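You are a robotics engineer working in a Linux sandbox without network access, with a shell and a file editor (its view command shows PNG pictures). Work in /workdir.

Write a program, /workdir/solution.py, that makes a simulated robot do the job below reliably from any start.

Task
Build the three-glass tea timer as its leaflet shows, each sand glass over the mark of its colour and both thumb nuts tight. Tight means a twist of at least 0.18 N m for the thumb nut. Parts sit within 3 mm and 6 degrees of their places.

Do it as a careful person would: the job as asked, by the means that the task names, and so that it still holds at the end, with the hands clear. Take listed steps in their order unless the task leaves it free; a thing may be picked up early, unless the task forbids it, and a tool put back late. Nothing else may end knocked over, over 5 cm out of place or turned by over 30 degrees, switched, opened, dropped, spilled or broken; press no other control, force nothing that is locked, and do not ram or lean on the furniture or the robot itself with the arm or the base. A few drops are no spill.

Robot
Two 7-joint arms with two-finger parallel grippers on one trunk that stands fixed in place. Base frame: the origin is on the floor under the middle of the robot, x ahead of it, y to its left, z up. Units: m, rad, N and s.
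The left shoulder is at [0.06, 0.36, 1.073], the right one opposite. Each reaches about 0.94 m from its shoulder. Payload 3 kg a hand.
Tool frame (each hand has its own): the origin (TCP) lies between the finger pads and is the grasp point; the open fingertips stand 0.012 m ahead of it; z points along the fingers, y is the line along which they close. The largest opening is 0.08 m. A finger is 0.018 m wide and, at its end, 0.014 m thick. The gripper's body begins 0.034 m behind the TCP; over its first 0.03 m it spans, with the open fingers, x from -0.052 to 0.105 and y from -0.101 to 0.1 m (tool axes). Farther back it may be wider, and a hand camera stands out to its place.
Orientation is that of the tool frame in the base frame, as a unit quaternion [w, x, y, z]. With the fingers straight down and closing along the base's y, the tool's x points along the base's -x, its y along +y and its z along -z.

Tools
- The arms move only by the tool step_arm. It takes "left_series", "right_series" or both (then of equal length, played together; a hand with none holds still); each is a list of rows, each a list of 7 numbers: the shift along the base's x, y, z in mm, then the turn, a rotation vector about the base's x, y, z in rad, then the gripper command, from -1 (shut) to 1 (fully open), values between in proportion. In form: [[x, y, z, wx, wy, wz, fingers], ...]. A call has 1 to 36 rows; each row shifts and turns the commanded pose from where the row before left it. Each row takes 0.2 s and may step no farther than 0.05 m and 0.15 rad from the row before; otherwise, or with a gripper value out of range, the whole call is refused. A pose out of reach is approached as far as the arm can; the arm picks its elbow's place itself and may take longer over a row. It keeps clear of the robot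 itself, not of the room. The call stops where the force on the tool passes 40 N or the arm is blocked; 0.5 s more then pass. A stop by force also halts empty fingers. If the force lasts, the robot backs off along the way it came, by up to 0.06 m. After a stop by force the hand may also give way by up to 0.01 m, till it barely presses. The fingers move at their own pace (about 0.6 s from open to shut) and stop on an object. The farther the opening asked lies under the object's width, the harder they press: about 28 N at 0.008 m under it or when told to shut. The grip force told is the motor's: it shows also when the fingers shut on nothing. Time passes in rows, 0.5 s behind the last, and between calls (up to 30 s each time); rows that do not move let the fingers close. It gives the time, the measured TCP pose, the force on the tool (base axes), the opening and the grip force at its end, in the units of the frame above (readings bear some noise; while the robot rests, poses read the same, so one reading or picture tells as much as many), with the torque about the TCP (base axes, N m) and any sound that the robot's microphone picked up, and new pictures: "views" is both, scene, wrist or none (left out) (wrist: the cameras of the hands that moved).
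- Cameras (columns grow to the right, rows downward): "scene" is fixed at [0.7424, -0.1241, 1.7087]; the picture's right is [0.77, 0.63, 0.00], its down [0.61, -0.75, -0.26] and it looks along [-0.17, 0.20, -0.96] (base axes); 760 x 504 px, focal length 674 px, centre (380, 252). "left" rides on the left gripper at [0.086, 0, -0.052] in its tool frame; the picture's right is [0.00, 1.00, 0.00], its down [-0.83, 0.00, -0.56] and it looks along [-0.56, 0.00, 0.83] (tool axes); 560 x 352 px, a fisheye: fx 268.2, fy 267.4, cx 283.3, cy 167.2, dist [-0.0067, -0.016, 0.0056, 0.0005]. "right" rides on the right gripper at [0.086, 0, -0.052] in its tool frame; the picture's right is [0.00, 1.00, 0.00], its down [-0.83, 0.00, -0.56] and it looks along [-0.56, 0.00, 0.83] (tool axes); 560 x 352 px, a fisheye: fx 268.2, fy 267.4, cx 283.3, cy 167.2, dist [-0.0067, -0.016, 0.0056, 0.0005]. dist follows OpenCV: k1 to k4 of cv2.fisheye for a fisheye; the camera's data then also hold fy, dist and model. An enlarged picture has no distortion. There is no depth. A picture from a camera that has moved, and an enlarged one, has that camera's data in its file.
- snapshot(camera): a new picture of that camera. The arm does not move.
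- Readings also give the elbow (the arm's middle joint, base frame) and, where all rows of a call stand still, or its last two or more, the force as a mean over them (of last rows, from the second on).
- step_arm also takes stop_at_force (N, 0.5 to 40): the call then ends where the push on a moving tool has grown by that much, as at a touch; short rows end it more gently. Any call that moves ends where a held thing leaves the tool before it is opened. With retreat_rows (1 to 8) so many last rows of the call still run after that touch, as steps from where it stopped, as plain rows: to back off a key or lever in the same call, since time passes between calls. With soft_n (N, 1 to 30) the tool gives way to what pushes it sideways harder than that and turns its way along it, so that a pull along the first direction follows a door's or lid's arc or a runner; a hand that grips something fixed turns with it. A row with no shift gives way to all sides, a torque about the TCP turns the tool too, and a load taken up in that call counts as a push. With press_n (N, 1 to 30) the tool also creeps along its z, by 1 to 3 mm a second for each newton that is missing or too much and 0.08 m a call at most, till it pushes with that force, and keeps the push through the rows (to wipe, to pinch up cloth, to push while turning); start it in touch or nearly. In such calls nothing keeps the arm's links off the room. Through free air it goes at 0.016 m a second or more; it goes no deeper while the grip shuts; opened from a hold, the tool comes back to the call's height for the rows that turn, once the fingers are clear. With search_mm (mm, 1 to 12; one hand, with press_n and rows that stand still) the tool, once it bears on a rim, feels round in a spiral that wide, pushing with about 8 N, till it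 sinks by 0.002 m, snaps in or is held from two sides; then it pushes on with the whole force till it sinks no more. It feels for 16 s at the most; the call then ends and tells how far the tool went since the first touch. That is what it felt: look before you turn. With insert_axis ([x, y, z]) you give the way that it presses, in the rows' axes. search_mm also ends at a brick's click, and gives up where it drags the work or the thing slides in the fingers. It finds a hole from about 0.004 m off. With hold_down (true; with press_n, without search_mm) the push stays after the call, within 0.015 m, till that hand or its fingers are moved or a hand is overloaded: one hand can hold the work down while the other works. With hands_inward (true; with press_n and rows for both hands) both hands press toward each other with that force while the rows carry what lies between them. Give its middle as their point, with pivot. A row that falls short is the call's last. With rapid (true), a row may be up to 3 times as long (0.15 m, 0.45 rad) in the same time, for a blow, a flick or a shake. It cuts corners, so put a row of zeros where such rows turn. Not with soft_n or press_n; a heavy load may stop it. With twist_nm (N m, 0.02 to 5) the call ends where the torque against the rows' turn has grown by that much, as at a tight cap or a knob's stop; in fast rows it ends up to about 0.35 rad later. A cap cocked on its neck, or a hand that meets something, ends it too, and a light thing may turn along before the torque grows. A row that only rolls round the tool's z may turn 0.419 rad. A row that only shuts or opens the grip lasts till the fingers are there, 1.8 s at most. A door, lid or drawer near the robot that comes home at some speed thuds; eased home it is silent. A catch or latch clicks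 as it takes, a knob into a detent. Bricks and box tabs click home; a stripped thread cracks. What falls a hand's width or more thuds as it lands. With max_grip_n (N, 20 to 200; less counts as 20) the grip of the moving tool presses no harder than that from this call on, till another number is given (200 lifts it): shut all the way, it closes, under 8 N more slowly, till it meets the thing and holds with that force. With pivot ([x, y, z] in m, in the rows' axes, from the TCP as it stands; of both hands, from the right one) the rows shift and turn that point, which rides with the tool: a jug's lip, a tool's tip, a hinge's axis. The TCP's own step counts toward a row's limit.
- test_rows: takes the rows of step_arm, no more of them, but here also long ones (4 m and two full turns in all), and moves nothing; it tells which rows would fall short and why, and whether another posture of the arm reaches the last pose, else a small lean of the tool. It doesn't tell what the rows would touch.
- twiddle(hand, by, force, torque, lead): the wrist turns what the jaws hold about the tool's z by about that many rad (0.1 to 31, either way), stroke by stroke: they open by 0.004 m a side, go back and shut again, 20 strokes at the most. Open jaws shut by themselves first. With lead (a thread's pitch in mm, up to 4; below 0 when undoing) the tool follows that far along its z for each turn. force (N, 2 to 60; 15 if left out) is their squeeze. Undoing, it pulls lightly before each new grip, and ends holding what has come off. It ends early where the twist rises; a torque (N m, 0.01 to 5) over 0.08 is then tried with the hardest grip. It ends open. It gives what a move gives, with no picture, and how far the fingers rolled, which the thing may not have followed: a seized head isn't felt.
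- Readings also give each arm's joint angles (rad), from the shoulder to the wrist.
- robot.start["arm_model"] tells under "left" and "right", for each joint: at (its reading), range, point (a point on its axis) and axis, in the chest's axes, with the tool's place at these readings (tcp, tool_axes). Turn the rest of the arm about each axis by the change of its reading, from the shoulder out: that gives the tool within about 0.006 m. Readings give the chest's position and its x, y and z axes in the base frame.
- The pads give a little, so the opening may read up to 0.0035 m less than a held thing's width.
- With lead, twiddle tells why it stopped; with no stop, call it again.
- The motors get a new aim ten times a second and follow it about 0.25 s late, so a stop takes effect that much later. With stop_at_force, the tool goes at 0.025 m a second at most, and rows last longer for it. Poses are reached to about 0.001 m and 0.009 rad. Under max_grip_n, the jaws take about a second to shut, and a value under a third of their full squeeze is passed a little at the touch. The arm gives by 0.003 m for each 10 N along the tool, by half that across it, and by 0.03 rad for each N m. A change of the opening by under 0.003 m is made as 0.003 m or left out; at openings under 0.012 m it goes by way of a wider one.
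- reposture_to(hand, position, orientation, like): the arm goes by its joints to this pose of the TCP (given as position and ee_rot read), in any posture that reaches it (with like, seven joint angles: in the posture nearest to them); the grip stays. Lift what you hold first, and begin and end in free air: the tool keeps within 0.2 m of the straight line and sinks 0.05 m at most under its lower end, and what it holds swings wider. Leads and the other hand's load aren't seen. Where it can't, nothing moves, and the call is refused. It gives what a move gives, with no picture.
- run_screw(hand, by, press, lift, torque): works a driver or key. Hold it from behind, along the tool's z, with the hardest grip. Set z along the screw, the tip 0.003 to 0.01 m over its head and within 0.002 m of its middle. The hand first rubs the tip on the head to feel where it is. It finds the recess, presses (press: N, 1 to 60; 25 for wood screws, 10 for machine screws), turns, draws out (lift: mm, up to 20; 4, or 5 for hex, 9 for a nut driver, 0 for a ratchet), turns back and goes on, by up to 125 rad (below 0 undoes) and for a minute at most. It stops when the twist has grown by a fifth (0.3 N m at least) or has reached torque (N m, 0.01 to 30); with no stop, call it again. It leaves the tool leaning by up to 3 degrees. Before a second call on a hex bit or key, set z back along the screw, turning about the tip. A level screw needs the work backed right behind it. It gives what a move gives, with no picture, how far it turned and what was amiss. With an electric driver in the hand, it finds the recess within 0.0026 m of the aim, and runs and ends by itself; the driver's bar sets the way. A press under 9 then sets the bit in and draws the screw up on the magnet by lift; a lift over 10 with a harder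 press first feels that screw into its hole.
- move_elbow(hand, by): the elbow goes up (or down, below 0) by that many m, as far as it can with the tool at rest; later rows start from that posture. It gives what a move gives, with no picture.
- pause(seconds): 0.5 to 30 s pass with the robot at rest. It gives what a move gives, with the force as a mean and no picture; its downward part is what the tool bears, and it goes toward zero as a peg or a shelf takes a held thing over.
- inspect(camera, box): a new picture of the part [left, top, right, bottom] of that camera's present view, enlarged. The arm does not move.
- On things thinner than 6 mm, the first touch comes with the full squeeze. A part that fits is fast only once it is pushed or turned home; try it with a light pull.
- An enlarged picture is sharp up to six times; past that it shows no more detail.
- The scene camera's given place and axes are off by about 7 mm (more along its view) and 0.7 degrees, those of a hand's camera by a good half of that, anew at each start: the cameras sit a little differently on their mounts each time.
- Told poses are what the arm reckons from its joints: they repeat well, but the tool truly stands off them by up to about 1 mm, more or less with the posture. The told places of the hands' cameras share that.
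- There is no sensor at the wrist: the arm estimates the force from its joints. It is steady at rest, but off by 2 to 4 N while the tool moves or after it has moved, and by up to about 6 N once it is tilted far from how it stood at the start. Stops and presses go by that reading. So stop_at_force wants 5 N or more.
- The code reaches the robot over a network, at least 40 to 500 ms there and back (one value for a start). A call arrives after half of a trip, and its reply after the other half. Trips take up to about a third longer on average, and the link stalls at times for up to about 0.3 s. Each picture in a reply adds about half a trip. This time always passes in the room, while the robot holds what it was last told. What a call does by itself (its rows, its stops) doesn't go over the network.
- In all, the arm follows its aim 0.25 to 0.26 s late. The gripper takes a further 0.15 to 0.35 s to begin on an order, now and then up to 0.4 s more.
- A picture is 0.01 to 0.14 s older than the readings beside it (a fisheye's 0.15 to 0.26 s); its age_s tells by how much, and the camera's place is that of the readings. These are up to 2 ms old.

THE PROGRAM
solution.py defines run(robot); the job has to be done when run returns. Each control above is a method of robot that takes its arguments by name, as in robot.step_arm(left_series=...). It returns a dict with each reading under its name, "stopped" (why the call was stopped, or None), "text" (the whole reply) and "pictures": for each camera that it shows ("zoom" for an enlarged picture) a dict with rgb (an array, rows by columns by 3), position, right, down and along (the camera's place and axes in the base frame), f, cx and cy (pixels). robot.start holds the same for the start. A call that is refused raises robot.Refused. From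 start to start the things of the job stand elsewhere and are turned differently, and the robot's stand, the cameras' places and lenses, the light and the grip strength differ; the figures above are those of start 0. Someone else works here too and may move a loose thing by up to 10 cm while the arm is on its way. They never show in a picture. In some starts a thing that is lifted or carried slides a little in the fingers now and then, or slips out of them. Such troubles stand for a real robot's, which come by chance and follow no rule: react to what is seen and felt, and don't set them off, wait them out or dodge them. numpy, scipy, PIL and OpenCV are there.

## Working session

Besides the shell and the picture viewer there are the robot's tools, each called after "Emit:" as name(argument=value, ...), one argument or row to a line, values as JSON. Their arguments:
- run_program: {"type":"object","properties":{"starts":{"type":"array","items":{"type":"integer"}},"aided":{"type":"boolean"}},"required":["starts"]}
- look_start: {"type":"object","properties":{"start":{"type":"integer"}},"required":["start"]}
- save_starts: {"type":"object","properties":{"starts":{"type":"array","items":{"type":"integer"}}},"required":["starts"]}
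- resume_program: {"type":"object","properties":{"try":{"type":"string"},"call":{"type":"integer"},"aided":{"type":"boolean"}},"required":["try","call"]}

Start 0 reads:
t: 0.0
left_position: [0.5993, 0.2665, 1.0384]
left_ee_rot: [0.0, 0.0, 1.0, 0.0]
left_wrist_force: [0.0, 0.0, 0.0]
left_moment: [0.0, 0.0, 0.0]
left_width: 0.0799
left_grip_force: 0.0
left_joint angles: [0.113, 0.033, 0.058, 2.117, -0.002, 0.993, 0.173]
left_elbow: [0.1521, 0.3451, 1.386]
right_position: [0.6329, -0.2365, 1.074]
right_ee_rot: [0.001, 0.001, 1.0, 0.0]
right_wrist_force: [0.0, 0.0, 0.0]
right_moment: [0.0, 0.0, 0.0]
right_width: 0.0799
right_grip_force: 0.1
right_joint angles: [0.133, 0.113, 0.084, 1.92, -0.01, 1.108, 0.222]
right_elbow: [0.175, -0.3381, 1.3781]
chest position: [0.0001, 0.0, 1.0729]
chest axes: [[1.0, -0.0002, 0.0], [0.0002, 1.0, 0.0], [0.0, 0.0, 1.0]]
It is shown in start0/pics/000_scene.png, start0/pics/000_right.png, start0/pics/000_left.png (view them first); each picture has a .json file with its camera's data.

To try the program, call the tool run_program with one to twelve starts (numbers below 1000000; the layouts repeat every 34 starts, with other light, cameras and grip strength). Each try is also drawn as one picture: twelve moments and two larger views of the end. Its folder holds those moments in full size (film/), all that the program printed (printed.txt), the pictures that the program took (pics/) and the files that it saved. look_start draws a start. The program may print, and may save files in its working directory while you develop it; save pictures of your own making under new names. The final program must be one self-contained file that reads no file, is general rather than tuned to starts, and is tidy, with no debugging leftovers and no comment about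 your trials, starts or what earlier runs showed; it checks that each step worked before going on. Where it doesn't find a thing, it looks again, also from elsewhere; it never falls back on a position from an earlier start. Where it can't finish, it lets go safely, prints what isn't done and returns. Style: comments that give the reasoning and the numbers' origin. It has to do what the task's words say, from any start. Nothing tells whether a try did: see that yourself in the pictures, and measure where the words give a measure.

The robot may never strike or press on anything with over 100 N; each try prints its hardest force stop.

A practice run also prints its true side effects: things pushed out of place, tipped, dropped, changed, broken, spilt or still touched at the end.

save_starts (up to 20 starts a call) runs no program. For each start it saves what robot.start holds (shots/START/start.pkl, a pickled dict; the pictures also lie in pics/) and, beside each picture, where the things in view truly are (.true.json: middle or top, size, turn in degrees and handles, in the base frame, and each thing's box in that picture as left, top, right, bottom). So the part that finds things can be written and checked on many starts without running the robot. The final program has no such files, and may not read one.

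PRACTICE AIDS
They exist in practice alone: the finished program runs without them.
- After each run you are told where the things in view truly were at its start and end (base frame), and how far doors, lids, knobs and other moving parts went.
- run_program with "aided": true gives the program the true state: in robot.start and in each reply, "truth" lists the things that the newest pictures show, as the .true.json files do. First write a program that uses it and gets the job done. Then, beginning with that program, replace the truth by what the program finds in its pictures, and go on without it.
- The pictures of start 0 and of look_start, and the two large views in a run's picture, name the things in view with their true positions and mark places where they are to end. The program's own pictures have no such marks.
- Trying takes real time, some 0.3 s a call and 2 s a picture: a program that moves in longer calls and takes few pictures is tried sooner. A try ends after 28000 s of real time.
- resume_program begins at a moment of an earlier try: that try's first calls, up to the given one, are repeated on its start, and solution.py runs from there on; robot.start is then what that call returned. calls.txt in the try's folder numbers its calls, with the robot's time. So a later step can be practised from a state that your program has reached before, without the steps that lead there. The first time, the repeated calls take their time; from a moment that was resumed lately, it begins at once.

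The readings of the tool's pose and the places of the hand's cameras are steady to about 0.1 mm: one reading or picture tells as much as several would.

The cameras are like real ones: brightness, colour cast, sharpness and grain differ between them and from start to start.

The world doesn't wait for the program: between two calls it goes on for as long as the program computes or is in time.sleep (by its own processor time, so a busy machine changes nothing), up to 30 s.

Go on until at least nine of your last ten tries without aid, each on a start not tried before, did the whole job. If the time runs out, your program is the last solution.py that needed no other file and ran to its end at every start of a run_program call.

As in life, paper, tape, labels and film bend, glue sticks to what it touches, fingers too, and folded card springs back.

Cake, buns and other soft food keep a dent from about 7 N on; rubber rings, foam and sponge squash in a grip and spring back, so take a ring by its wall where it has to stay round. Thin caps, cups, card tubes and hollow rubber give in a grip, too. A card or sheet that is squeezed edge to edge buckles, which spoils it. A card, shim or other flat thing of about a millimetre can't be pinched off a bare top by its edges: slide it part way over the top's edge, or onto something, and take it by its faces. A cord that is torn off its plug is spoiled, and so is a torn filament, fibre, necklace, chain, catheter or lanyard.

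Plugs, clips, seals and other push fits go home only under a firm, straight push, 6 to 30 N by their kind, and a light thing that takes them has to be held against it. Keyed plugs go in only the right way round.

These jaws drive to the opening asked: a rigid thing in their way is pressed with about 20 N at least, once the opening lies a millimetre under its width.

```bash
cd /workdir; ls -laR . | head -50; cat start0/pics/*.json; nproc; python3 -c "import sys,cv2,scipy,numpy;print(sys.version,cv2.__version__,scipy.__version__,numpy.__version__)"
```

```text
.:
total 16
drwxr-xr-x  4 agent agent 4096 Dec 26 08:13 .
drwxr-xr-x 22 root  root  4096 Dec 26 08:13 ..
drwxr-xr-x  2 agent agent 4096 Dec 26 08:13 pics
drwxr-xr-x  3 agent agent 4096 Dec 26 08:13 start0

./pics:
total 8
drwxr-xr-x 2 agent agent 4096 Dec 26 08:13 .
drwxr-xr-x 4 agent agent 4096 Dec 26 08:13 ..

./start0:
total 12
drwxr-xr-x 3 agent agent 4096 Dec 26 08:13 .
drwxr-xr-x 4 agent agent 4096 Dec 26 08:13 ..
drwxr-xr-x 2 agent agent 4096 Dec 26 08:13 pics

./start0/pics:
total 1112
drwxr-xr-x 2 agent agent   4096 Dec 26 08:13 .
drwxr-xr-x 3 agent agent   4096 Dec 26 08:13 ..
-rw-r--r-- 1 agent agent    269 Jan  1  1970 000_left.json
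-rw-r--r-- 1 agent agent 311925 Jan  1  1970 000_left.png
-rw-r--r-- 1 agent agent    270 Jan  1  1970 000_right.json
-rw-r--r-- 1 agent agent 298220 Jan  1  1970 000_right.png
-rw-r--r-- 1 agent agent    196 Jan  1  1970 000_scene.json
-rw-r--r-- 1 agent agent 500974 Jan  1  1970 000_scene.png
{"position": [0.5125, 0.2663, 1.0911], "right": [-0.0005, 1.0, 0.0007], "down": [0.8271, -0.0, 0.5621], "along": [0.5621, 0.0008, -0.8271], "f": 268.2, "cx": 283.3, "cy": 167.2, "fy": 267.4, "dist": [-0.0067, -0.016, 0.0056, 0.0005], "model": "fisheye", "age_s": 0.222}{"position": [0.5466, -0.2358, 1.1256], "right": [0.0009, 1.0, 0.0017], "down": [0.8265, -0.0017, 0.563], "along": [0.563, 0.0009, -0.8265], "f": 268.2, "cx": 283.3, "cy": 167.2, "fy": 267.4, "dist": [-0.0067, -0.016, 0.0056, 0.0005], "model": "fisheye", "age_s": 0.197}{"position": [0.7424, -0.1241, 1.7087], "right": [0.7747, 0.6323, 0.0], "down": [0.61, -0.7474, -0.2634], "along": [-0.1666, 0.2041, -0.9647], "f": 674.1, "cx": 380.0, "cy": 252.0, "age_s": 0.123}2
3.13.15 (main, Aug  5 2026, 12:25:43) [GCC 15.3.0] 4.12.0 1.16.1 2.3.5
```

View /workdir/start0/pics/000_scene.png

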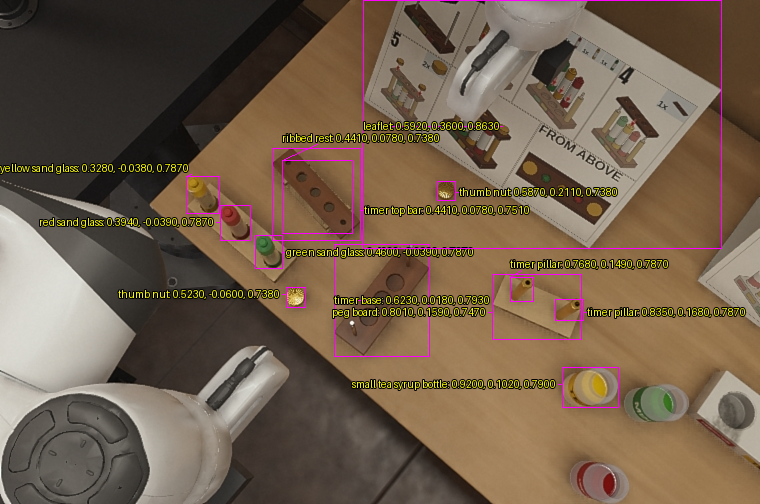

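View /workdir/start0/pics/000_right.png

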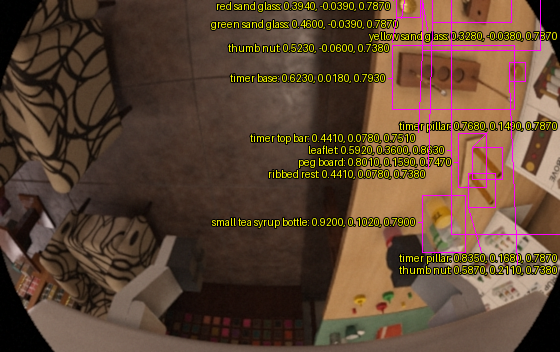

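View /workdir/start0/pics/000_left.png

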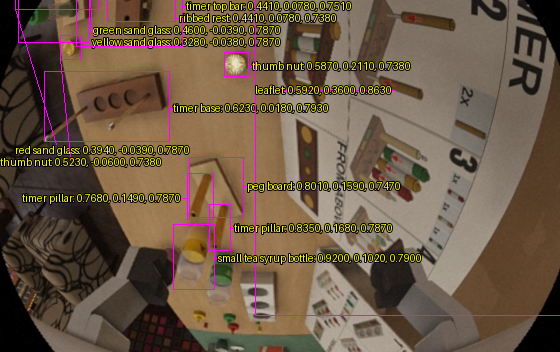

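Emit:
save_starts(
  starts=[0,1,2,3,4,5,6,7,8,9,10,11,12,13,14,15,16],
)

```text
shots/0: start.pkl, pics/000_scene.true.json, pics/000_right.true.json, pics/000_left.true.json
shots/1: start.pkl, pics/000_scene.true.json, pics/000_right.true.json, pics/000_left.true.json
shots/2: start.pkl, pics/000_scene.true.json, pics/000_right.true.json, pics/000_left.true.json
shots/3: start.pkl, pics/000_scene.true.json, pics/000_right.true.json, pics/000_left.true.json
shots/4: start.pkl, pics/000_scene.true.json, pics/000_right.true.json, pics/000_left.true.json
shots/5: start.pkl, pics/000_scene.true.json, pics/000_right.true.json, pics/000_left.true.json
shots/6: start.pkl, pics/000_scene.true.json, pics/000_right.true.json, pics/000_left.true.json
shots/7: start.pkl, pics/000_scene.true.json, pics/000_right.true.json, pics/000_left.true.json
shots/8: start.pkl, pics/000_scene.true.json, pics/000_right.true.json, pics/000_left.true.json
shots/9: start.pkl, pics/000_scene.true.json, pics/000_right.true.json, pics/000_left.true.json
shots/10: start.pkl, pics/000_scene.true.json, pics/000_right.true.json, pics/000_left.true.json
shots/11: start.pkl, pics/000_scene.true.json, pics/000_right.true.json, pics/000_left.true.json
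shots/12: start.pkl, pics/000_scene.true.json, pics/000_right.true.json, pics/000_left.true.json
shots/13: start.pkl, pics/000_scene.true.json, pics/000_right.true.json, pics/000_left.true.json
shots/14: start.pkl, pics/000_scene.true.json, pics/000_right.true.json, pics/000_left.true.json
shots/15: start.pkl, pics/000_scene.true.json, pics/000_right.true.json, pics/000_left.true.json
shots/16: start.pkl, pics/000_scene.true.json, pics/000_right.true.json, pics/000_left.true.json
```

```bash
cd /workdir; ls -R shots/0; cat shots/0/pics/000_scene.true.json; python3 -c "
import pickle
d=pickle.load(open('shots/0/start.pkl','rb'))
for k,v in d.items():
    if k=='pictures':
        for kk,vv in v.items(): print(kk,{a:(b if a!='rgb' else b.shape) for a,b in vv.items()})
    else: print(k,':',v)
"
```

```text
shots/0:
pics
start.pkl

shots/0/pics:
000_left.json
000_left.png
000_left.true.json
000_right.json
000_right.png
000_right.true.json
000_scene.json
000_scene.png
000_scene.true.json
{"time_s": 0.0, "things": [{"name": "timer base", "centre": [0.623, 0.018, 0.793], "size": [0.16, 0.054, 0.126], "yaw": -87.0, "tilt": 0, "foot_top_z": [0.73, 0.856], "box": [334, 244, 429, 356]}, {"name": "green sand glass", "centre": [0.46, -0.039, 0.787], "size": [0.024, 0.024, 0.105], "yaw": 0.0, "tilt": 0, "foot_top_z": [0.735, 0.84], "box": [255, 235, 282, 268]}, {"name": "yellow sand glass", "centre": [0.328, -0.038, 0.787], "size": [0.024, 0.024, 0.105], "yaw": 0.0, "tilt": 0, "foot_top_z": [0.735, 0.84], "box": [186, 176, 219, 213]}, {"name": "red sand glass", "centre": [0.394, -0.039, 0.787], "size": [0.024, 0.024, 0.105], "yaw": 0.0, "tilt": 0, "foot_top_z": [0.735, 0.84], "box": [220, 205, 250, 240]}, {"name": "timer pillar", "centre": [0.768, 0.149, 0.787], "size": [0.015, 0.014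, 0.09], "yaw": 16.0, "tilt": 0, "foot_top_z": [0.742, 0.832], "box": [510, 277, 533, 301]}, {"name": "timer pillar", "centre": [0.835, 0.168, 0.787], "size": [0.015, 0.014, 0.09], "yaw": 16.0, "tilt": 0, "foot_top_z": [0.742, 0.832], "box": [555, 299, 583, 320]}, {"name": "timer top bar", "centre": [0.441, 0.078, 0.751], "size": [0.16, 0.04, 0.01], "yaw": -8.0, "tilt": 0, "foot_top_z": [0.746, 0.756], "box": [272, 148, 360, 240]}, {"name": "thumb nut", "centre": [0.587, 0.211, 0.738], "size": [0.027, 0.027, 0.016], "yaw": 86.0, "tilt": 0, "foot_top_z": [0.73, 0.746], "box": [437, 181, 455, 200]}, {"name": "thumb nut", "centre": [0.523, -0.06, 0.738], "size": [0.027, 0.027, 0.016], "yaw": -147.0, "tilt": 0, "foot_top_z": [0.73, 0.746], "box": [286, 287, 305, 307]}, {"name": "leaflet", "centre": [0.592, 0.36, 0.863], "size": [0.42, 0.193, 0.265], "yaw": 5.0, "tilt": 0, "foot_top_z": [0.73, 0.995], "box": [363, 0, 721, 248]}, {"name": "peg board", "centre": [0.801, 0.159, 0.747], "size": [0.12, 0.05, 0.034], "yaw": 16.0, "tilt": 0, "foot_top_z": [0.73, 0.764], "box": [492, 274, 581, 339]}, {"name": "ribbed rest", "centre": [0.441, 0.078, 0.738], "size": [0.11, 0.05, 0.016], "yaw": -8.0, "tilt": 0, "foot_top_z": [0.73, 0.746], "box": [282, 160, 352, 233]}, {"name": "small tea syrup bottle", "centre": [0.92, 0.102, 0.79], "size": [0.047, 0.047, 0.12], "yaw": 0.0, "tilt": 0, "foot_top_z": [0.73, 0.85], "box": [562, 367, 618, 407]}]}stopped : None
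text : t: 0.0
left_position: [0.5993, 0.2665, 1.0384]
left_ee_rot: [0.0, 0.0, 1.0, 0.0]
left_wrist_force: [0.0, 0.0, 0.0]
left_moment: [0.0, 0.0, 0.0]
left_width: 0.0799
left_grip_force: 0.0
left_joint angles: [0.113, 0.033, 0.058, 2.117, -0.002, 0.993, 0.173]
left_elbow: [0.1521, 0.3451, 1.386]
right_position: [0.6329, -0.2365, 1.074]
right_ee_rot: [0.001, 0.001, 1.0, 0.0]
right_wrist_force: [0.0, 0.0, 0.0]
right_moment: [0.0, 0.0, 0.0]
right_width: 0.0799
right_grip_force: 0.1
right_joint angles: [0.133, 0.113, 0.084, 1.92, -0.01, 1.108, 0.222]
right_elbow: [0.175, -0.3381, 1.3781]
chest position: [0.0001, 0.0, 1.0729]
chest axes: [[1.0, -0.0002, 0.0], [0.0002, 1.0, 0.0], [0.0, 0.0, 1.0]]
t : 0.0
left_position : [0.5993, 0.2665, 1.0384]
left_ee_rot : [0.0, 0.0, 1.0, 0.0]
left_wrist_force : [0.0, 0.0, 0.0]
left_moment : [0.0, 0.0, 0.0]
left_width : 0.0799
left_grip_force : 0.0
left_joint angles : [0.113, 0.033, 0.058, 2.117, -0.002, 0.993, 0.173]
left_elbow : [0.1521, 0.3451, 1.386]
right_position : [0.6329, -0.2365, 1.074]
right_ee_rot : [0.001, 0.001, 1.0, 0.0]
right_wrist_force : [0.0, 0.0, 0.0]
right_moment : [0.0, 0.0, 0.0]
right_width : 0.0799
right_grip_force : 0.1
right_joint angles : [0.133, 0.113, 0.084, 1.92, -0.01, 1.108, 0.222]
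right_elbow : [0.175, -0.3381, 1.3781]
chest position : [0.0001, 0.0, 1.0729]
chest axes : [[1.0, -0.0002, 0.0], [0.0002, 1.0, 0.0], [0.0, 0.0, 1.0]]
scene {'position': array([ 0.7424, -0.1241,  1.7087]), 'right': array([0.7747, 0.6323, 0.    ]), 'down': array([ 0.61  , -0.7474, -0.2634]), 'along': array([-0.1666,  0.2041, -0.9647]), 'f': 674.1, 'cx': 380.0, 'cy': 252.0, 'age_s': 0.123, 'rgb': (504, 760, 3)}
right {'position': array([ 0.5466, -0.2358,  1.1256]), 'right': array([9.0e-04, 1.0e+00, 1.7e-03]), 'down': array([ 0.8265, -0.0017,  0.563 ]), 'along': array([ 0.563 ,  0.0009, -0.8265]), 'f': 268.2, 'cx': 283.3, 'cy': 167.2, 'fy': 267.4, 'dist': array([-0.0067, -0.016 ,  0.0056,  0.0005]), 'model': 'fisheye', 'age_s': 0.197, 'rgb': (352, 560, 3)}
left {'position': array([0.5125, 0.2663, 1.0911]), 'right': array([-5.e-04,  1.e+00,  7.e-04]), 'down': array([ 0.8271, -0.    ,  0.5621]), 'along': array([ 5.621e-01,  8.000e-04, -8.271e-01]), 'f': 268.2, 'cx': 283.3, 'cy': 167.2, 'fy': 267.4, 'dist': array([-0.0067, -0.016 ,  0.0056,  0.0005]), 'model': 'fisheye', 'age_s': 0.222, 'rgb': (352, 560, 3)}
arm_model : {'left': {'at': [0.11292, 0.03246, 0.05847, 2.11639, -0.00192, 0.99309, 0.17226], 'range': [[-2.86234, 2.86234], [-1.72788, 1.72788], [-2.86234, 2.86234], [0.10472, 3.03687], [-2.86234, 2.86234], [-0.57596, 3.12414], [-3.64774, 2.07694]], 'point': [[0.06, 0.36, 0.0], [0.06, 0.36, 0.0], [0.0702, 0.3588, 0.3158], [0.1515, 0.3448, 0.3132], [0.5127, 0.282, 0.1725], [0.5127, 0.282, 0.1725], [0.5994, 0.2669, 0.0654]], 'axis': [[0.0, 0.0, -1.0], [0.1126, 0.9936, 0.0], [-0.0323, 0.0037, -0.9995], [0.1705, 0.9854, -0.0019], [-0.8251, 0.1438, 0.5463], [0.1715, 0.9852, -0.0003], [0.0003, 0.0003, 1.0]], 'slides': [False, False, False, False, False, False, False], 'tcp': [0.5994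, 0.2669, -0.0346], 'tool_axes': [[-1.0, 0.0, 0.0003], [0.0, 1.0, -0.0003], [-0.0003, -0.0003, -1.0]]}, 'right': {'at': [0.1323, 0.11275, 0.08343, 1.91951, -0.01047, 1.10898, 0.22096], 'range': [[-2.86234, 2.86234], [-1.72788, 1.72788], [-2.86234, 2.86234], [0.10472, 3.03687], [-2.86234, 2.86234], [-0.57596, 3.12414], [-3.64774, 2.07694]], 'point': [[0.06, -0.36, 0.0], [0.06, -0.36, 0.0], [0.0952, -0.3553, 0.314], [0.1753, -0.3377, 0.3047], [0.547, -0.2556, 0.2078], [0.547, -0.2556, 0.2078], [0.6329, -0.2363, 0.1009]], 'axis': [[0.0, 0.0, 1.0], [-0.1319, 0.9913, 0.0], [0.1115, 0.0148, 0.9937], [-0.2135, 0.9769, 0.0094], [0.8741, 0.1953, -0.4448], [-0.2181, 0.9759, 0.0], [0.0009, 0.0002, -1.0]], 'slides': [False, False, False, False, False, False, False], 'tcp': [0.633, -0.2363, 0.0009], 'tool_axes': [[-1.0, 0.0011, -0.0009], [0.0011, 1.0, 0.0002], [0.0009, 0.0002, -1.0]]}}
```

Emit:
save_starts(
  starts=[17,18,19,20,21,22,23,24,25,26,27,28,29,30,31,32,33],
)

```text
shots/17: start.pkl, pics/000_scene.true.json, pics/000_right.true.json, pics/000_left.true.json
shots/18: start.pkl, pics/000_scene.true.json, pics/000_right.true.json, pics/000_left.true.json
shots/19: start.pkl, pics/000_scene.true.json, pics/000_right.true.json, pics/000_left.true.json
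shots/20: start.pkl, pics/000_scene.true.json, pics/000_right.true.json, pics/000_left.true.json
shots/21: start.pkl, pics/000_scene.true.json, pics/000_right.true.json, pics/000_left.true.json
shots/22: start.pkl, pics/000_scene.true.json, pics/000_right.true.json, pics/000_left.true.json
shots/23: start.pkl, pics/000_scene.true.json, pics/000_right.true.json, pics/000_left.true.json
shots/24: start.pkl, pics/000_scene.true.json, pics/000_right.true.json, pics/000_left.true.json
shots/25: start.pkl, pics/000_scene.true.json, pics/000_right.true.json, pics/000_left.true.json
shots/26: start.pkl, pics/000_scene.true.json, pics/000_right.true.json, pics/000_left.true.json
shots/27: start.pkl, pics/000_scene.true.json, pics/000_right.true.json, pics/000_left.true.json
shots/28: start.pkl, pics/000_scene.true.json, pics/000_right.true.json, pics/000_left.true.json
shots/29: start.pkl, pics/000_scene.true.json, pics/000_right.true.json, pics/000_left.true.json
shots/30: start.pkl, pics/000_scene.true.json, pics/000_right.true.json, pics/000_left.true.json
shots/31: start.pkl, pics/000_scene.true.json, pics/000_right.true.json, pics/000_left.true.json
shots/32: start.pkl, pics/000_scene.true.json, pics/000_right.true.json, pics/000_left.true.json
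shots/33: start.pkl, pics/000_scene.true.json, pics/000_right.true.json, pics/000_left.true.json
```

```bash
cd /workdir; mkdir -p tmp; cat > mont.py <<'E'
import sys,cv2,numpy as np
def mont(files,out,cols=3,scale=1.0,labels=None):
    ims=[cv2.imread(f) if isinstance(f,str) else f for f in files]
    h=max(i.shape[0] for i in ims);w=max(i.shape[1] for i in ims)
    rows=(len(ims)+cols-1)//cols
    M=np.zeros((rows*h,cols*w,3),np.uint8)
    for k,i in enumerate(ims):
        i=i.copy()
        if labels: cv2.putText(i,str(labels[k]),(5,22),0,0.7,(0,255,255),2)
        M[k//cols*h:k//cols*h+i.shape[0],k%cols*w:k%cols*w+i.shape[1]]=i
    if scale!=1: M=cv2.resize(M,None,fx=scale,fy=scale,interpolation=cv2.INTER_AREA if scale<1 else cv2.INTER_CUBIC)
    cv2.imwrite(out,M)
if __name__=='__main__':
    import os
    mont(sys.argv[4:],sys.argv[1],int(sys.argv[2]),float(sys.argv[3]),[os.path.basename(f)[:-4] for f in sys.argv[4:]])
E
python3 -c "
from mont import *
mont([f'shots/{i}/pics/000_scene.png' for i in range(0,9)],'tmp/a.png',3,0.85,list(range(0,9)))
"
```

```text
(no output)
```

View /workdir/tmp/a.png

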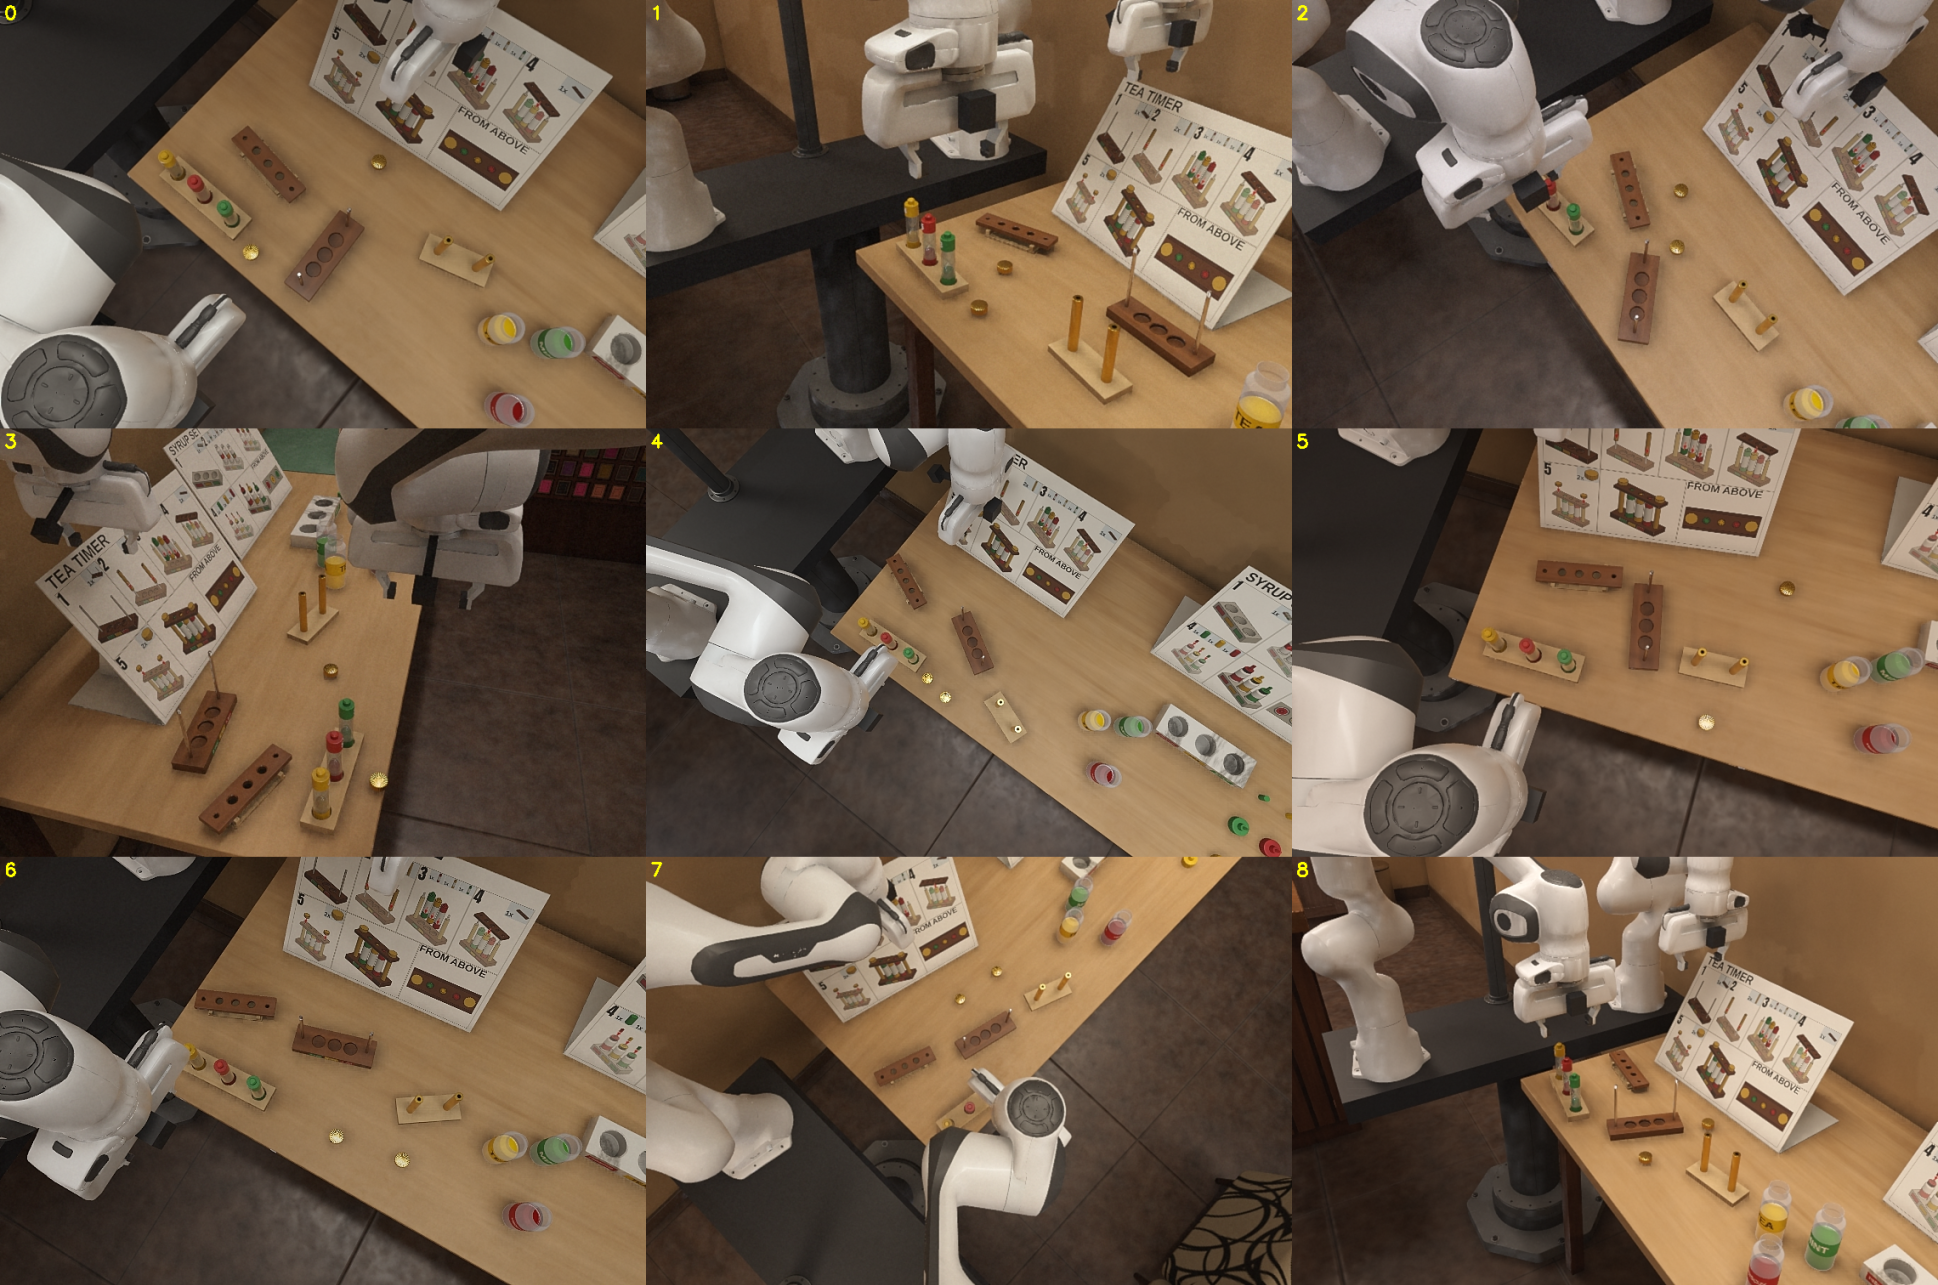

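```bash
cd /workdir; cat > tab.py <<'E'
import json,pickle,numpy as np
def things(i):
    T={}
    for c in ['scene','left','right']:
        for t in json.load(open(f'shots/{i}/pics/000_{c}.true.json'))['things']:
            T[(t['name'],tuple(t['centre']))]=t
    return list(T.values())
if __name__=='__main__':
  names=set()
  for i in range(34):
    T=things(i)
    d=pickle.load(open(f'shots/{i}/start.pkl','rb'))
    s=f'{i:2d} '
    for n,sh in [('timer base','B'),('timer top bar','T'),('peg board','P'),('thumb nut','N'),('yellow sand glass','y'),('red sand glass','r'),('green sand glass','g'),('leaflet','L')]:
        for t in T:
            if t['name']==n:
                s+=f"{sh}({t['centre'][0]:.2f},{t['centre'][1]:.2f}"+(f",{t['yaw']:.0f}" if sh in 'BTPL' else '')+') '
    z=[t['foot_top_z'][0] for t in T if t['name']=='timer base']
    print(s,z)
    names|={(t['name'],tuple(t['size'])) for t in T}
  print(sorted(names))
  for i in range(34):
    d=pickle.load(open(f'shots/{i}/start.pkl','rb'))
    p=d['pictures']['scene']
    print(i,d['left_position'],d['right_position'],d['chest position'],p['position'],p['f'],d['pictures']['left']['f'])
E
python3 tab.py
```

```text
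 0 B(0.62,0.02,-87) T(0.44,0.08,-8) P(0.80,0.16,16) N(0.59,0.21) N(0.52,-0.06) y(0.33,-0.04) r(0.39,-0.04) g(0.46,-0.04) L(0.59,0.36,5)  [0.73]
 1 B(0.78,0.17,178) T(0.44,0.17,20) P(0.77,0.04,-4) N(0.58,-0.02) N(0.51,0.09) y(0.37,-0.01) r(0.43,-0.02) g(0.50,-0.02) L(0.62,0.37,-7)  [0.73]
 2 B(0.62,-0.05,-44) T(0.44,0.06,-22) P(0.75,0.08,1) N(0.50,0.14) N(0.58,0.06) y(0.32,-0.09) r(0.38,-0.08) g(0.45,-0.07) L(0.62,0.35,-2)  [0.73]
 3 B(0.44,0.15,3) T(0.34,0.04,-22) N(0.41,-0.14) N(0.63,-0.01) y(0.33,-0.07) r(0.40,-0.07) g(0.47,-0.07) L(0.65,0.32,-2)  [0.73]
 4 B(0.67,0.05,148) T(0.43,0.08,-25) P(0.85,-0.06,-22) N(0.64,-0.10) N(0.70,-0.11) y(0.45,-0.08) r(0.51,-0.08) g(0.58,-0.08) L(0.62,0.34,-1)  [0.73]
 5 B(0.62,0.10,103) T(0.47,0.15,12) N(0.85,0.24) N(0.77,-0.04) y(0.38,-0.02) r(0.44,-0.02) g(0.51,-0.02) L(0.56,0.35,9)  [0.73]
 6 B(0.61,0.14,15) T(0.39,0.12,22) N(0.82,0.00) N(0.70,-0.02) y(0.40,-0.02) r(0.46,-0.02) g(0.53,-0.02) L(0.61,0.38,3)  [0.73]
 7 B(0.61,0.11,166) T(0.41,0.20,-19) P(0.81,0.07,-21) N(0.64,0.23) N(0.76,0.21) y(0.38,0.02) r(0.45,0.01) g(0.51,-0.00) L(0.60,0.45,-15)  [0.73]
 8 B(0.56,0.07,-110) T(0.37,0.14,-7) P(0.77,0.10,11) N(0.65,0.01) N(0.62,0.19) y(0.31,-0.02) r(0.38,-0.03) g(0.44,-0.04) L(0.55,0.34,5)  [0.73]
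 9 B(0.64,0.11,171) T(0.34,0.07,-28) P(0.71,-0.00,31) N(0.54,-0.07) N(0.82,-0.04) y(0.33,-0.07) r(0.40,-0.08) g(0.46,-0.09) L(0.54,0.33,5)  [0.73]
10 B(0.62,0.01,106) T(0.44,0.10,28) P(0.75,-0.07,-16) N(0.53,-0.06) N(0.75,0.14) y(0.31,-0.08) r(0.38,-0.08) g(0.44,-0.09) L(0.60,0.31,1)  [0.73]
11 B(0.64,0.08,-154) T(0.42,0.12,-18) P(0.72,-0.10,-1) N(0.55,-0.09) N(0.85,0.07) y(0.33,-0.07) r(0.39,-0.07) g(0.46,-0.06) L(0.54,0.29,3)  [0.73]
12 B(0.79,-0.01,99) T(0.73,0.27,-98) P(0.67,-0.06,-109) N(0.69,0.04) N(0.63,-0.23) y(0.61,0.35) r(0.62,0.29) g(0.63,0.22)  [0.73]
13 B(0.64,0.00,-68) T(0.43,0.08,21) P(0.79,-0.04,-15) N(0.63,0.14) N(0.73,0.14) y(0.36,-0.08) r(0.42,-0.08) g(0.49,-0.08) L(0.66,0.31,-6)  [0.73]
14 B(0.73,0.10,-30) T(0.50,0.04,26) P(0.78,-0.09,3) N(0.90,-0.12) N(0.74,-0.01) y(0.45,-0.07) r(0.51,-0.07) g(0.58,-0.08) L(0.71,0.32,-5)  [0.73]
15 B(0.78,0.16,2) T(0.40,0.17,-3) P(0.74,0.05,20) N(0.78,-0.04) N(0.58,-0.05) y(0.37,-0.02) r(0.44,-0.02) g(0.50,-0.03) L(0.65,0.40,15)  [0.73]
16 B(0.41,0.19,-178) T(0.44,0.10,-8) N(0.66,0.16) N(0.71,0.09) y(0.37,0.01) r(0.44,0.02) g(0.50,0.03) L(0.69,0.40,-20)  [0.73]
17 B(0.61,0.03,-7) T(0.39,0.06,-10) P(0.67,-0.07,-34) N(0.85,-0.02) N(0.76,0.15) y(0.34,-0.09) r(0.40,-0.08) g(0.47,-0.07) L(0.66,0.32,5)  [0.73]
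18 B(0.64,0.04,12) T(0.39,0.10,24) N(0.77,-0.04) N(0.62,0.12) y(0.35,-0.09) r(0.42,-0.09) g(0.48,-0.10) L(0.69,0.31,10)  [0.73]
19 B(0.67,0.09,-122) T(0.45,0.11,-18) P(0.82,-0.08,3) N(0.84,0.04) N(0.72,-0.04) y(0.40,-0.08) r(0.47,-0.08) g(0.54,-0.09) L(0.65,0.33,1)  [0.73]
20 B(0.63,-0.05,99) T(0.39,0.01,-10) N(0.54,0.01) N(0.62,0.08) y(0.35,-0.07) r(0.41,-0.08) g(0.48,-0.09) L(0.55,0.26,13)  [0.73]
21 B(0.71,0.07,179) T(0.50,0.10,23) N(0.73,-0.02) N(0.78,-0.05) y(0.35,-0.04) r(0.42,-0.04) g(0.48,-0.04) L(0.58,0.33,-10)  [0.73]
22 B(0.77,0.07,-168) T(0.47,0.08,-32) N(0.61,0.04) N(0.69,-0.05) y(0.42,-0.08) r(0.48,-0.09) g(0.55,-0.09) L(0.74,0.29,2)  [0.73]
23 B(0.37,0.10,-168) T(0.35,-0.01,0) P(0.72,-0.00,-9) N(0.60,0.01) N(0.83,-0.05) y(0.41,-0.09) r(0.48,-0.09) g(0.55,-0.09) L(0.64,0.28,4)  [0.73]
24 B(0.65,-0.02,175) T(0.33,0.03,6) P(0.78,0.08,21) N(0.57,0.14) N(0.64,0.18) r(0.39,-0.09) g(0.45,-0.09) L(0.54,0.33,4)  [0.73]
25 B(0.51,0.05,89) T(0.39,0.02,9) P(0.81,0.12,11) N(0.71,-0.08) N(0.66,-0.04) y(0.39,-0.10) r(0.45,-0.09) g(0.52,-0.08) L(0.56,0.32,9)  [0.73]
26 B(0.70,0.11,92) T(0.70,0.34,-94) P(0.66,-0.09,-108) N(0.56,0.10) N(0.62,-0.23) y(0.63,0.41) r(0.62,0.34) g(0.62,0.28) L(0.92,0.10,-74)  [0.73]
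27 B(0.53,0.06,-67) T(0.37,0.00,-6) P(0.74,-0.08,-7) N(0.65,0.07) N(0.59,-0.08) y(0.32,-0.09) r(0.38,-0.08) g(0.45,-0.08) L(0.59,0.28,-1)  [0.73]
28 B(0.77,0.13,-91) T(0.75,0.35,-89) P(0.68,-0.09,-126) N(0.59,0.14) N(0.61,-0.23) y(0.62,0.34) r(0.62,0.27) g(0.63,0.21)  [0.73]
29 B(0.62,0.07,-89) T(0.48,0.09,20) N(0.69,-0.08) N(0.62,-0.10) y(0.43,-0.11) r(0.50,-0.11) g(0.57,-0.11) L(0.75,0.35,-12)  [0.73]
30 B(0.61,0.06,103) T(0.34,0.10,-19) N(0.75,-0.12) N(0.77,0.10) y(0.44,-0.08) r(0.51,-0.08) g(0.57,-0.08) L(0.53,0.32,-17)  [0.73]
31 B(0.61,0.07,-39) T(0.41,0.04,-28) P(0.78,-0.10,1) N(0.67,-0.07) N(0.88,-0.10) y(0.37,-0.08) r(0.43,-0.07) g(0.50,-0.06) L(0.55,0.34,-14)  [0.73]
32 B(0.64,0.07,-53) T(0.45,0.15,-17) N(0.74,0.20) N(0.69,0.21) y(0.38,-0.05) r(0.44,-0.05) g(0.51,-0.05) L(0.76,0.37,3)  [0.73]
33 B(0.79,0.08,157) T(0.44,0.08,0) P(0.72,-0.02,-3) N(0.62,0.01) N(0.72,-0.09) y(0.40,-0.08) r(0.46,-0.09) g(0.53,-0.10) L(0.64,0.28,-7)  [0.73]
[('green sand glass', (0.024, 0.024, 0.105)), ('leaflet', (0.42, 0.193, 0.265)), ('peg board', (0.12, 0.05, 0.034)), ('red sand glass', (0.024, 0.024, 0.105)), ('ribbed rest', (0.11, 0.05, 0.016)), ('sand glass rack', (0.18, 0.05, 0.016)), ('small hibiscus syrup bottle', (0.047, 0.047, 0.12)), ('small mint syrup bottle', (0.047, 0.047, 0.12)), ('small tea syrup bottle', (0.047, 0.047, 0.12)), ('thumb nut', (0.027, 0.027, 0.016)), ('timer base', (0.16, 0.054, 0.126)), ('timer pillar', (0.015, 0.014, 0.09)), ('timer top bar', (0.16, 0.04, 0.01)), ('yellow sand glass', (0.024, 0.024, 0.105))]
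0 [0.5993, 0.2665, 1.0384] [0.6329, -0.2365, 1.074] [0.0001, 0.0, 1.0729] [ 0.7424 -0.1241  1.7087] 674.1 268.2
1 [0.5634, 0.3432, 1.0589] [0.6693, -0.1162, 1.0556] [-0.0, 0.0, 1.0729] [ 1.1713 -0.4456  1.3182] 692.4 268.2
2 [0.5923, 0.3052, 1.0178] [0.4932, -0.1613, 1.0802] [-0.0002, 0.0002, 1.0731] [ 0.8086 -0.2489  1.6979] 652.0 268.2
3 [0.5229, 0.3143, 1.0246] [0.4875, -0.1704, 1.0329] [-0.0002, 0.0001, 1.073] [-0.097  -0.1957  1.4248] 639.7 268.2
4 [0.548, 0.2261, 0.9731] [0.6184, -0.2135, 1.0305] [0.0, 0.0, 1.0732] [ 0.793  -0.1352  1.6908] 443.5 268.2
5 [0.4476, 0.2863, 1.0738] [0.5243, -0.223, 1.0505] [-0.0, -0.0, 1.0729] [ 0.6476 -0.1678  1.7083] 637.1 268.2
6 [0.6072, 0.3391, 1.0655] [0.4936, -0.1688, 1.0588] [-0.0, 0.0001, 1.073] [ 0.734  -0.1676  1.6857] 599.6 268.2
7 [0.5739, 0.3922, 1.0176] [0.4812, -0.0623, 1.0016] [-0.0, 0.0001, 1.073] [ 0.41   -0.0194  1.7522] 462.6 268.2
8 [0.4654, 0.2557, 1.0492] [0.4805, -0.0668, 0.9875] [-0.0, 0.0001, 1.073] [ 1.3827 -0.4754  1.5484] 692.4 268.2
9 [0.5731, 0.2433, 1.03] [0.5232, -0.1428, 1.0454] [0.0001, 0.0, 1.073] [ 1.1259 -0.0956  1.4782] 574.1 268.2
10 [0.4864, 0.1813, 1.0175] [0.4894, -0.2185, 1.0282] [0.0001, 0.0001, 1.073] [ 0.7338 -0.1858  1.6962] 434.3 268.2
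11 [0.5586, 0.2388, 1.0379] [0.6146, -0.1969, 1.0134] [0.0001, -0.0002, 1.073] [ 0.8478 -0.1828  1.6844] 611.4 268.2
12 [0.5573, 0.3266, 1.0008] [0.5342, -0.1746, 1.0231] [-0.0, -0.0, 1.0731] [0.0127 1.1495 1.8884] 692.4 268.2
13 [0.518, 0.2403, 0.9746] [0.5858, -0.2951, 1.0086] [-0.0, 0.0, 1.073] [ 0.732  -0.2123  1.7165] 606.4 268.2
14 [0.5155, 0.1802, 0.9901] [0.5691, -0.2733, 0.9769] [-0.0, 0.0001, 1.0729] [ 0.6434 -0.3798  1.6614] 618.6 268.2
15 [0.519, 0.2588, 1.0035] [0.5372, -0.1244, 0.9892] [0.0002, -0.0001, 1.073] [ 0.8583 -0.0625  1.7122] 619.8 268.2
16 [0.5334, 0.2913, 0.9879] [0.4055, -0.0632, 1.0611] [0.0001, -0.0, 1.073] [ 0.7195 -0.2193  1.7221] 592.4 268.2
17 [0.4864, 0.2213, 1.0179] [0.5268, -0.1592, 1.0556] [-0.0, 0.0002, 1.073] [ 0.8203 -0.2191  1.7015] 645.0 268.2
18 [0.5656, 0.3532, 1.0787] [0.5303, -0.1485, 1.0364] [-0.0002, -0.0001, 1.0729] [ 0.8613 -0.1947  1.7045] 586.5 268.2
19 [0.4288, 0.2275, 0.9836] [0.6051, -0.2381, 1.0642] [-0.0, -0.0001, 1.073] [ 0.9191 -0.1451  1.6575] 578.0 268.2
20 [0.5095, 0.2217, 1.0516] [0.5818, -0.321, 1.063] [-0.0, -0.0002, 1.073] [ 0.7654 -0.1882  1.689 ] 519.5 268.2
21 [0.5615, 0.2675, 1.059] [0.5218, -0.1599, 1.0287] [0.0, -0.0001, 1.0731] [ 0.8194 -0.2567  1.7124] 635.9 268.2
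22 [0.6035, 0.2306, 0.9903] [0.4756, -0.1946, 1.0432] [-0.0001, 0.0, 1.0729] [ 0.7696 -0.1895  1.7113] 540.9 268.2
23 [0.5651, 0.3147, 1.0588] [0.5669, -0.2586, 1.0127] [0.0001, 0.0001, 1.073] [ 0.763  -0.328   2.0101] 692.4 268.2
24 [0.5748, 0.2894, 1.0107] [0.6006, -0.1635, 0.9878] [0.0, -0.0001, 1.073] [ 0.7622 -0.1531  1.6974] 630.1 268.2
25 [0.5752, 0.3352, 1.011] [0.5212, -0.2491, 0.9953] [-0.0001, -0.0001, 1.0729] [ 0.8184 -0.1883  1.6886] 678.8 268.2
26 [0.4845, 0.2878, 1.0534] [0.6619, -0.1228, 1.0022] [0.0002, -0.0001, 1.0729] [-0.0681  0.9336  1.3406] 692.4 268.2
27 [0.5666, 0.2546, 1.0605] [0.6261, -0.2843, 1.0279] [0.0, 0.0001, 1.0731] [ 0.3652 -0.2562  1.6967] 692.4 268.2
28 [0.5691, 0.2889, 1.0583] [0.4966, -0.1434, 0.985] [-0.0002, 0.0001, 1.0732] [ 0.4859 -0.705   1.7832] 692.4 268.2
29 [0.5035, 0.2224, 1.0794] [0.5739, -0.1915, 1.0579] [-0.0, -0.0001, 1.073] [ 0.9947 -0.5968  1.4535] 660.5 268.2
30 [0.514, 0.2636, 1.0573] [0.4944, -0.2025, 1.0204] [-0.0, 0.0001, 1.0731] [ 0.7059 -0.2676  1.681 ] 571.3 268.2
31 [0.5992, 0.2658, 1.0597] [0.6459, -0.248, 1.0677] [0.0001, -0.0001, 1.0731] [ 0.2964 -0.1289  1.7217] 528.7 268.2
32 [0.5305, 0.3727, 1.0365] [0.514, -0.2002, 0.9795] [-0.0, -0.0001, 1.073] [ 0.9759 -0.27    2.0488] 692.4 268.2
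33 [0.6031, 0.2952, 1.0747] [0.6147, -0.2041, 1.0179] [-0.0, 0.0001, 1.0729] [ 1.1254 -0.4576  1.4399] 692.4 268.2
```

```bash
cd /workdir; python3 -c "
from mont import *
L=[12,26,28,16,23,25,27,29,33]
mont([f'shots/{i}/pics/000_scene.png' for i in L],'tmp/a.png',3,0.85,L)
"
```

```text
(no output)
```

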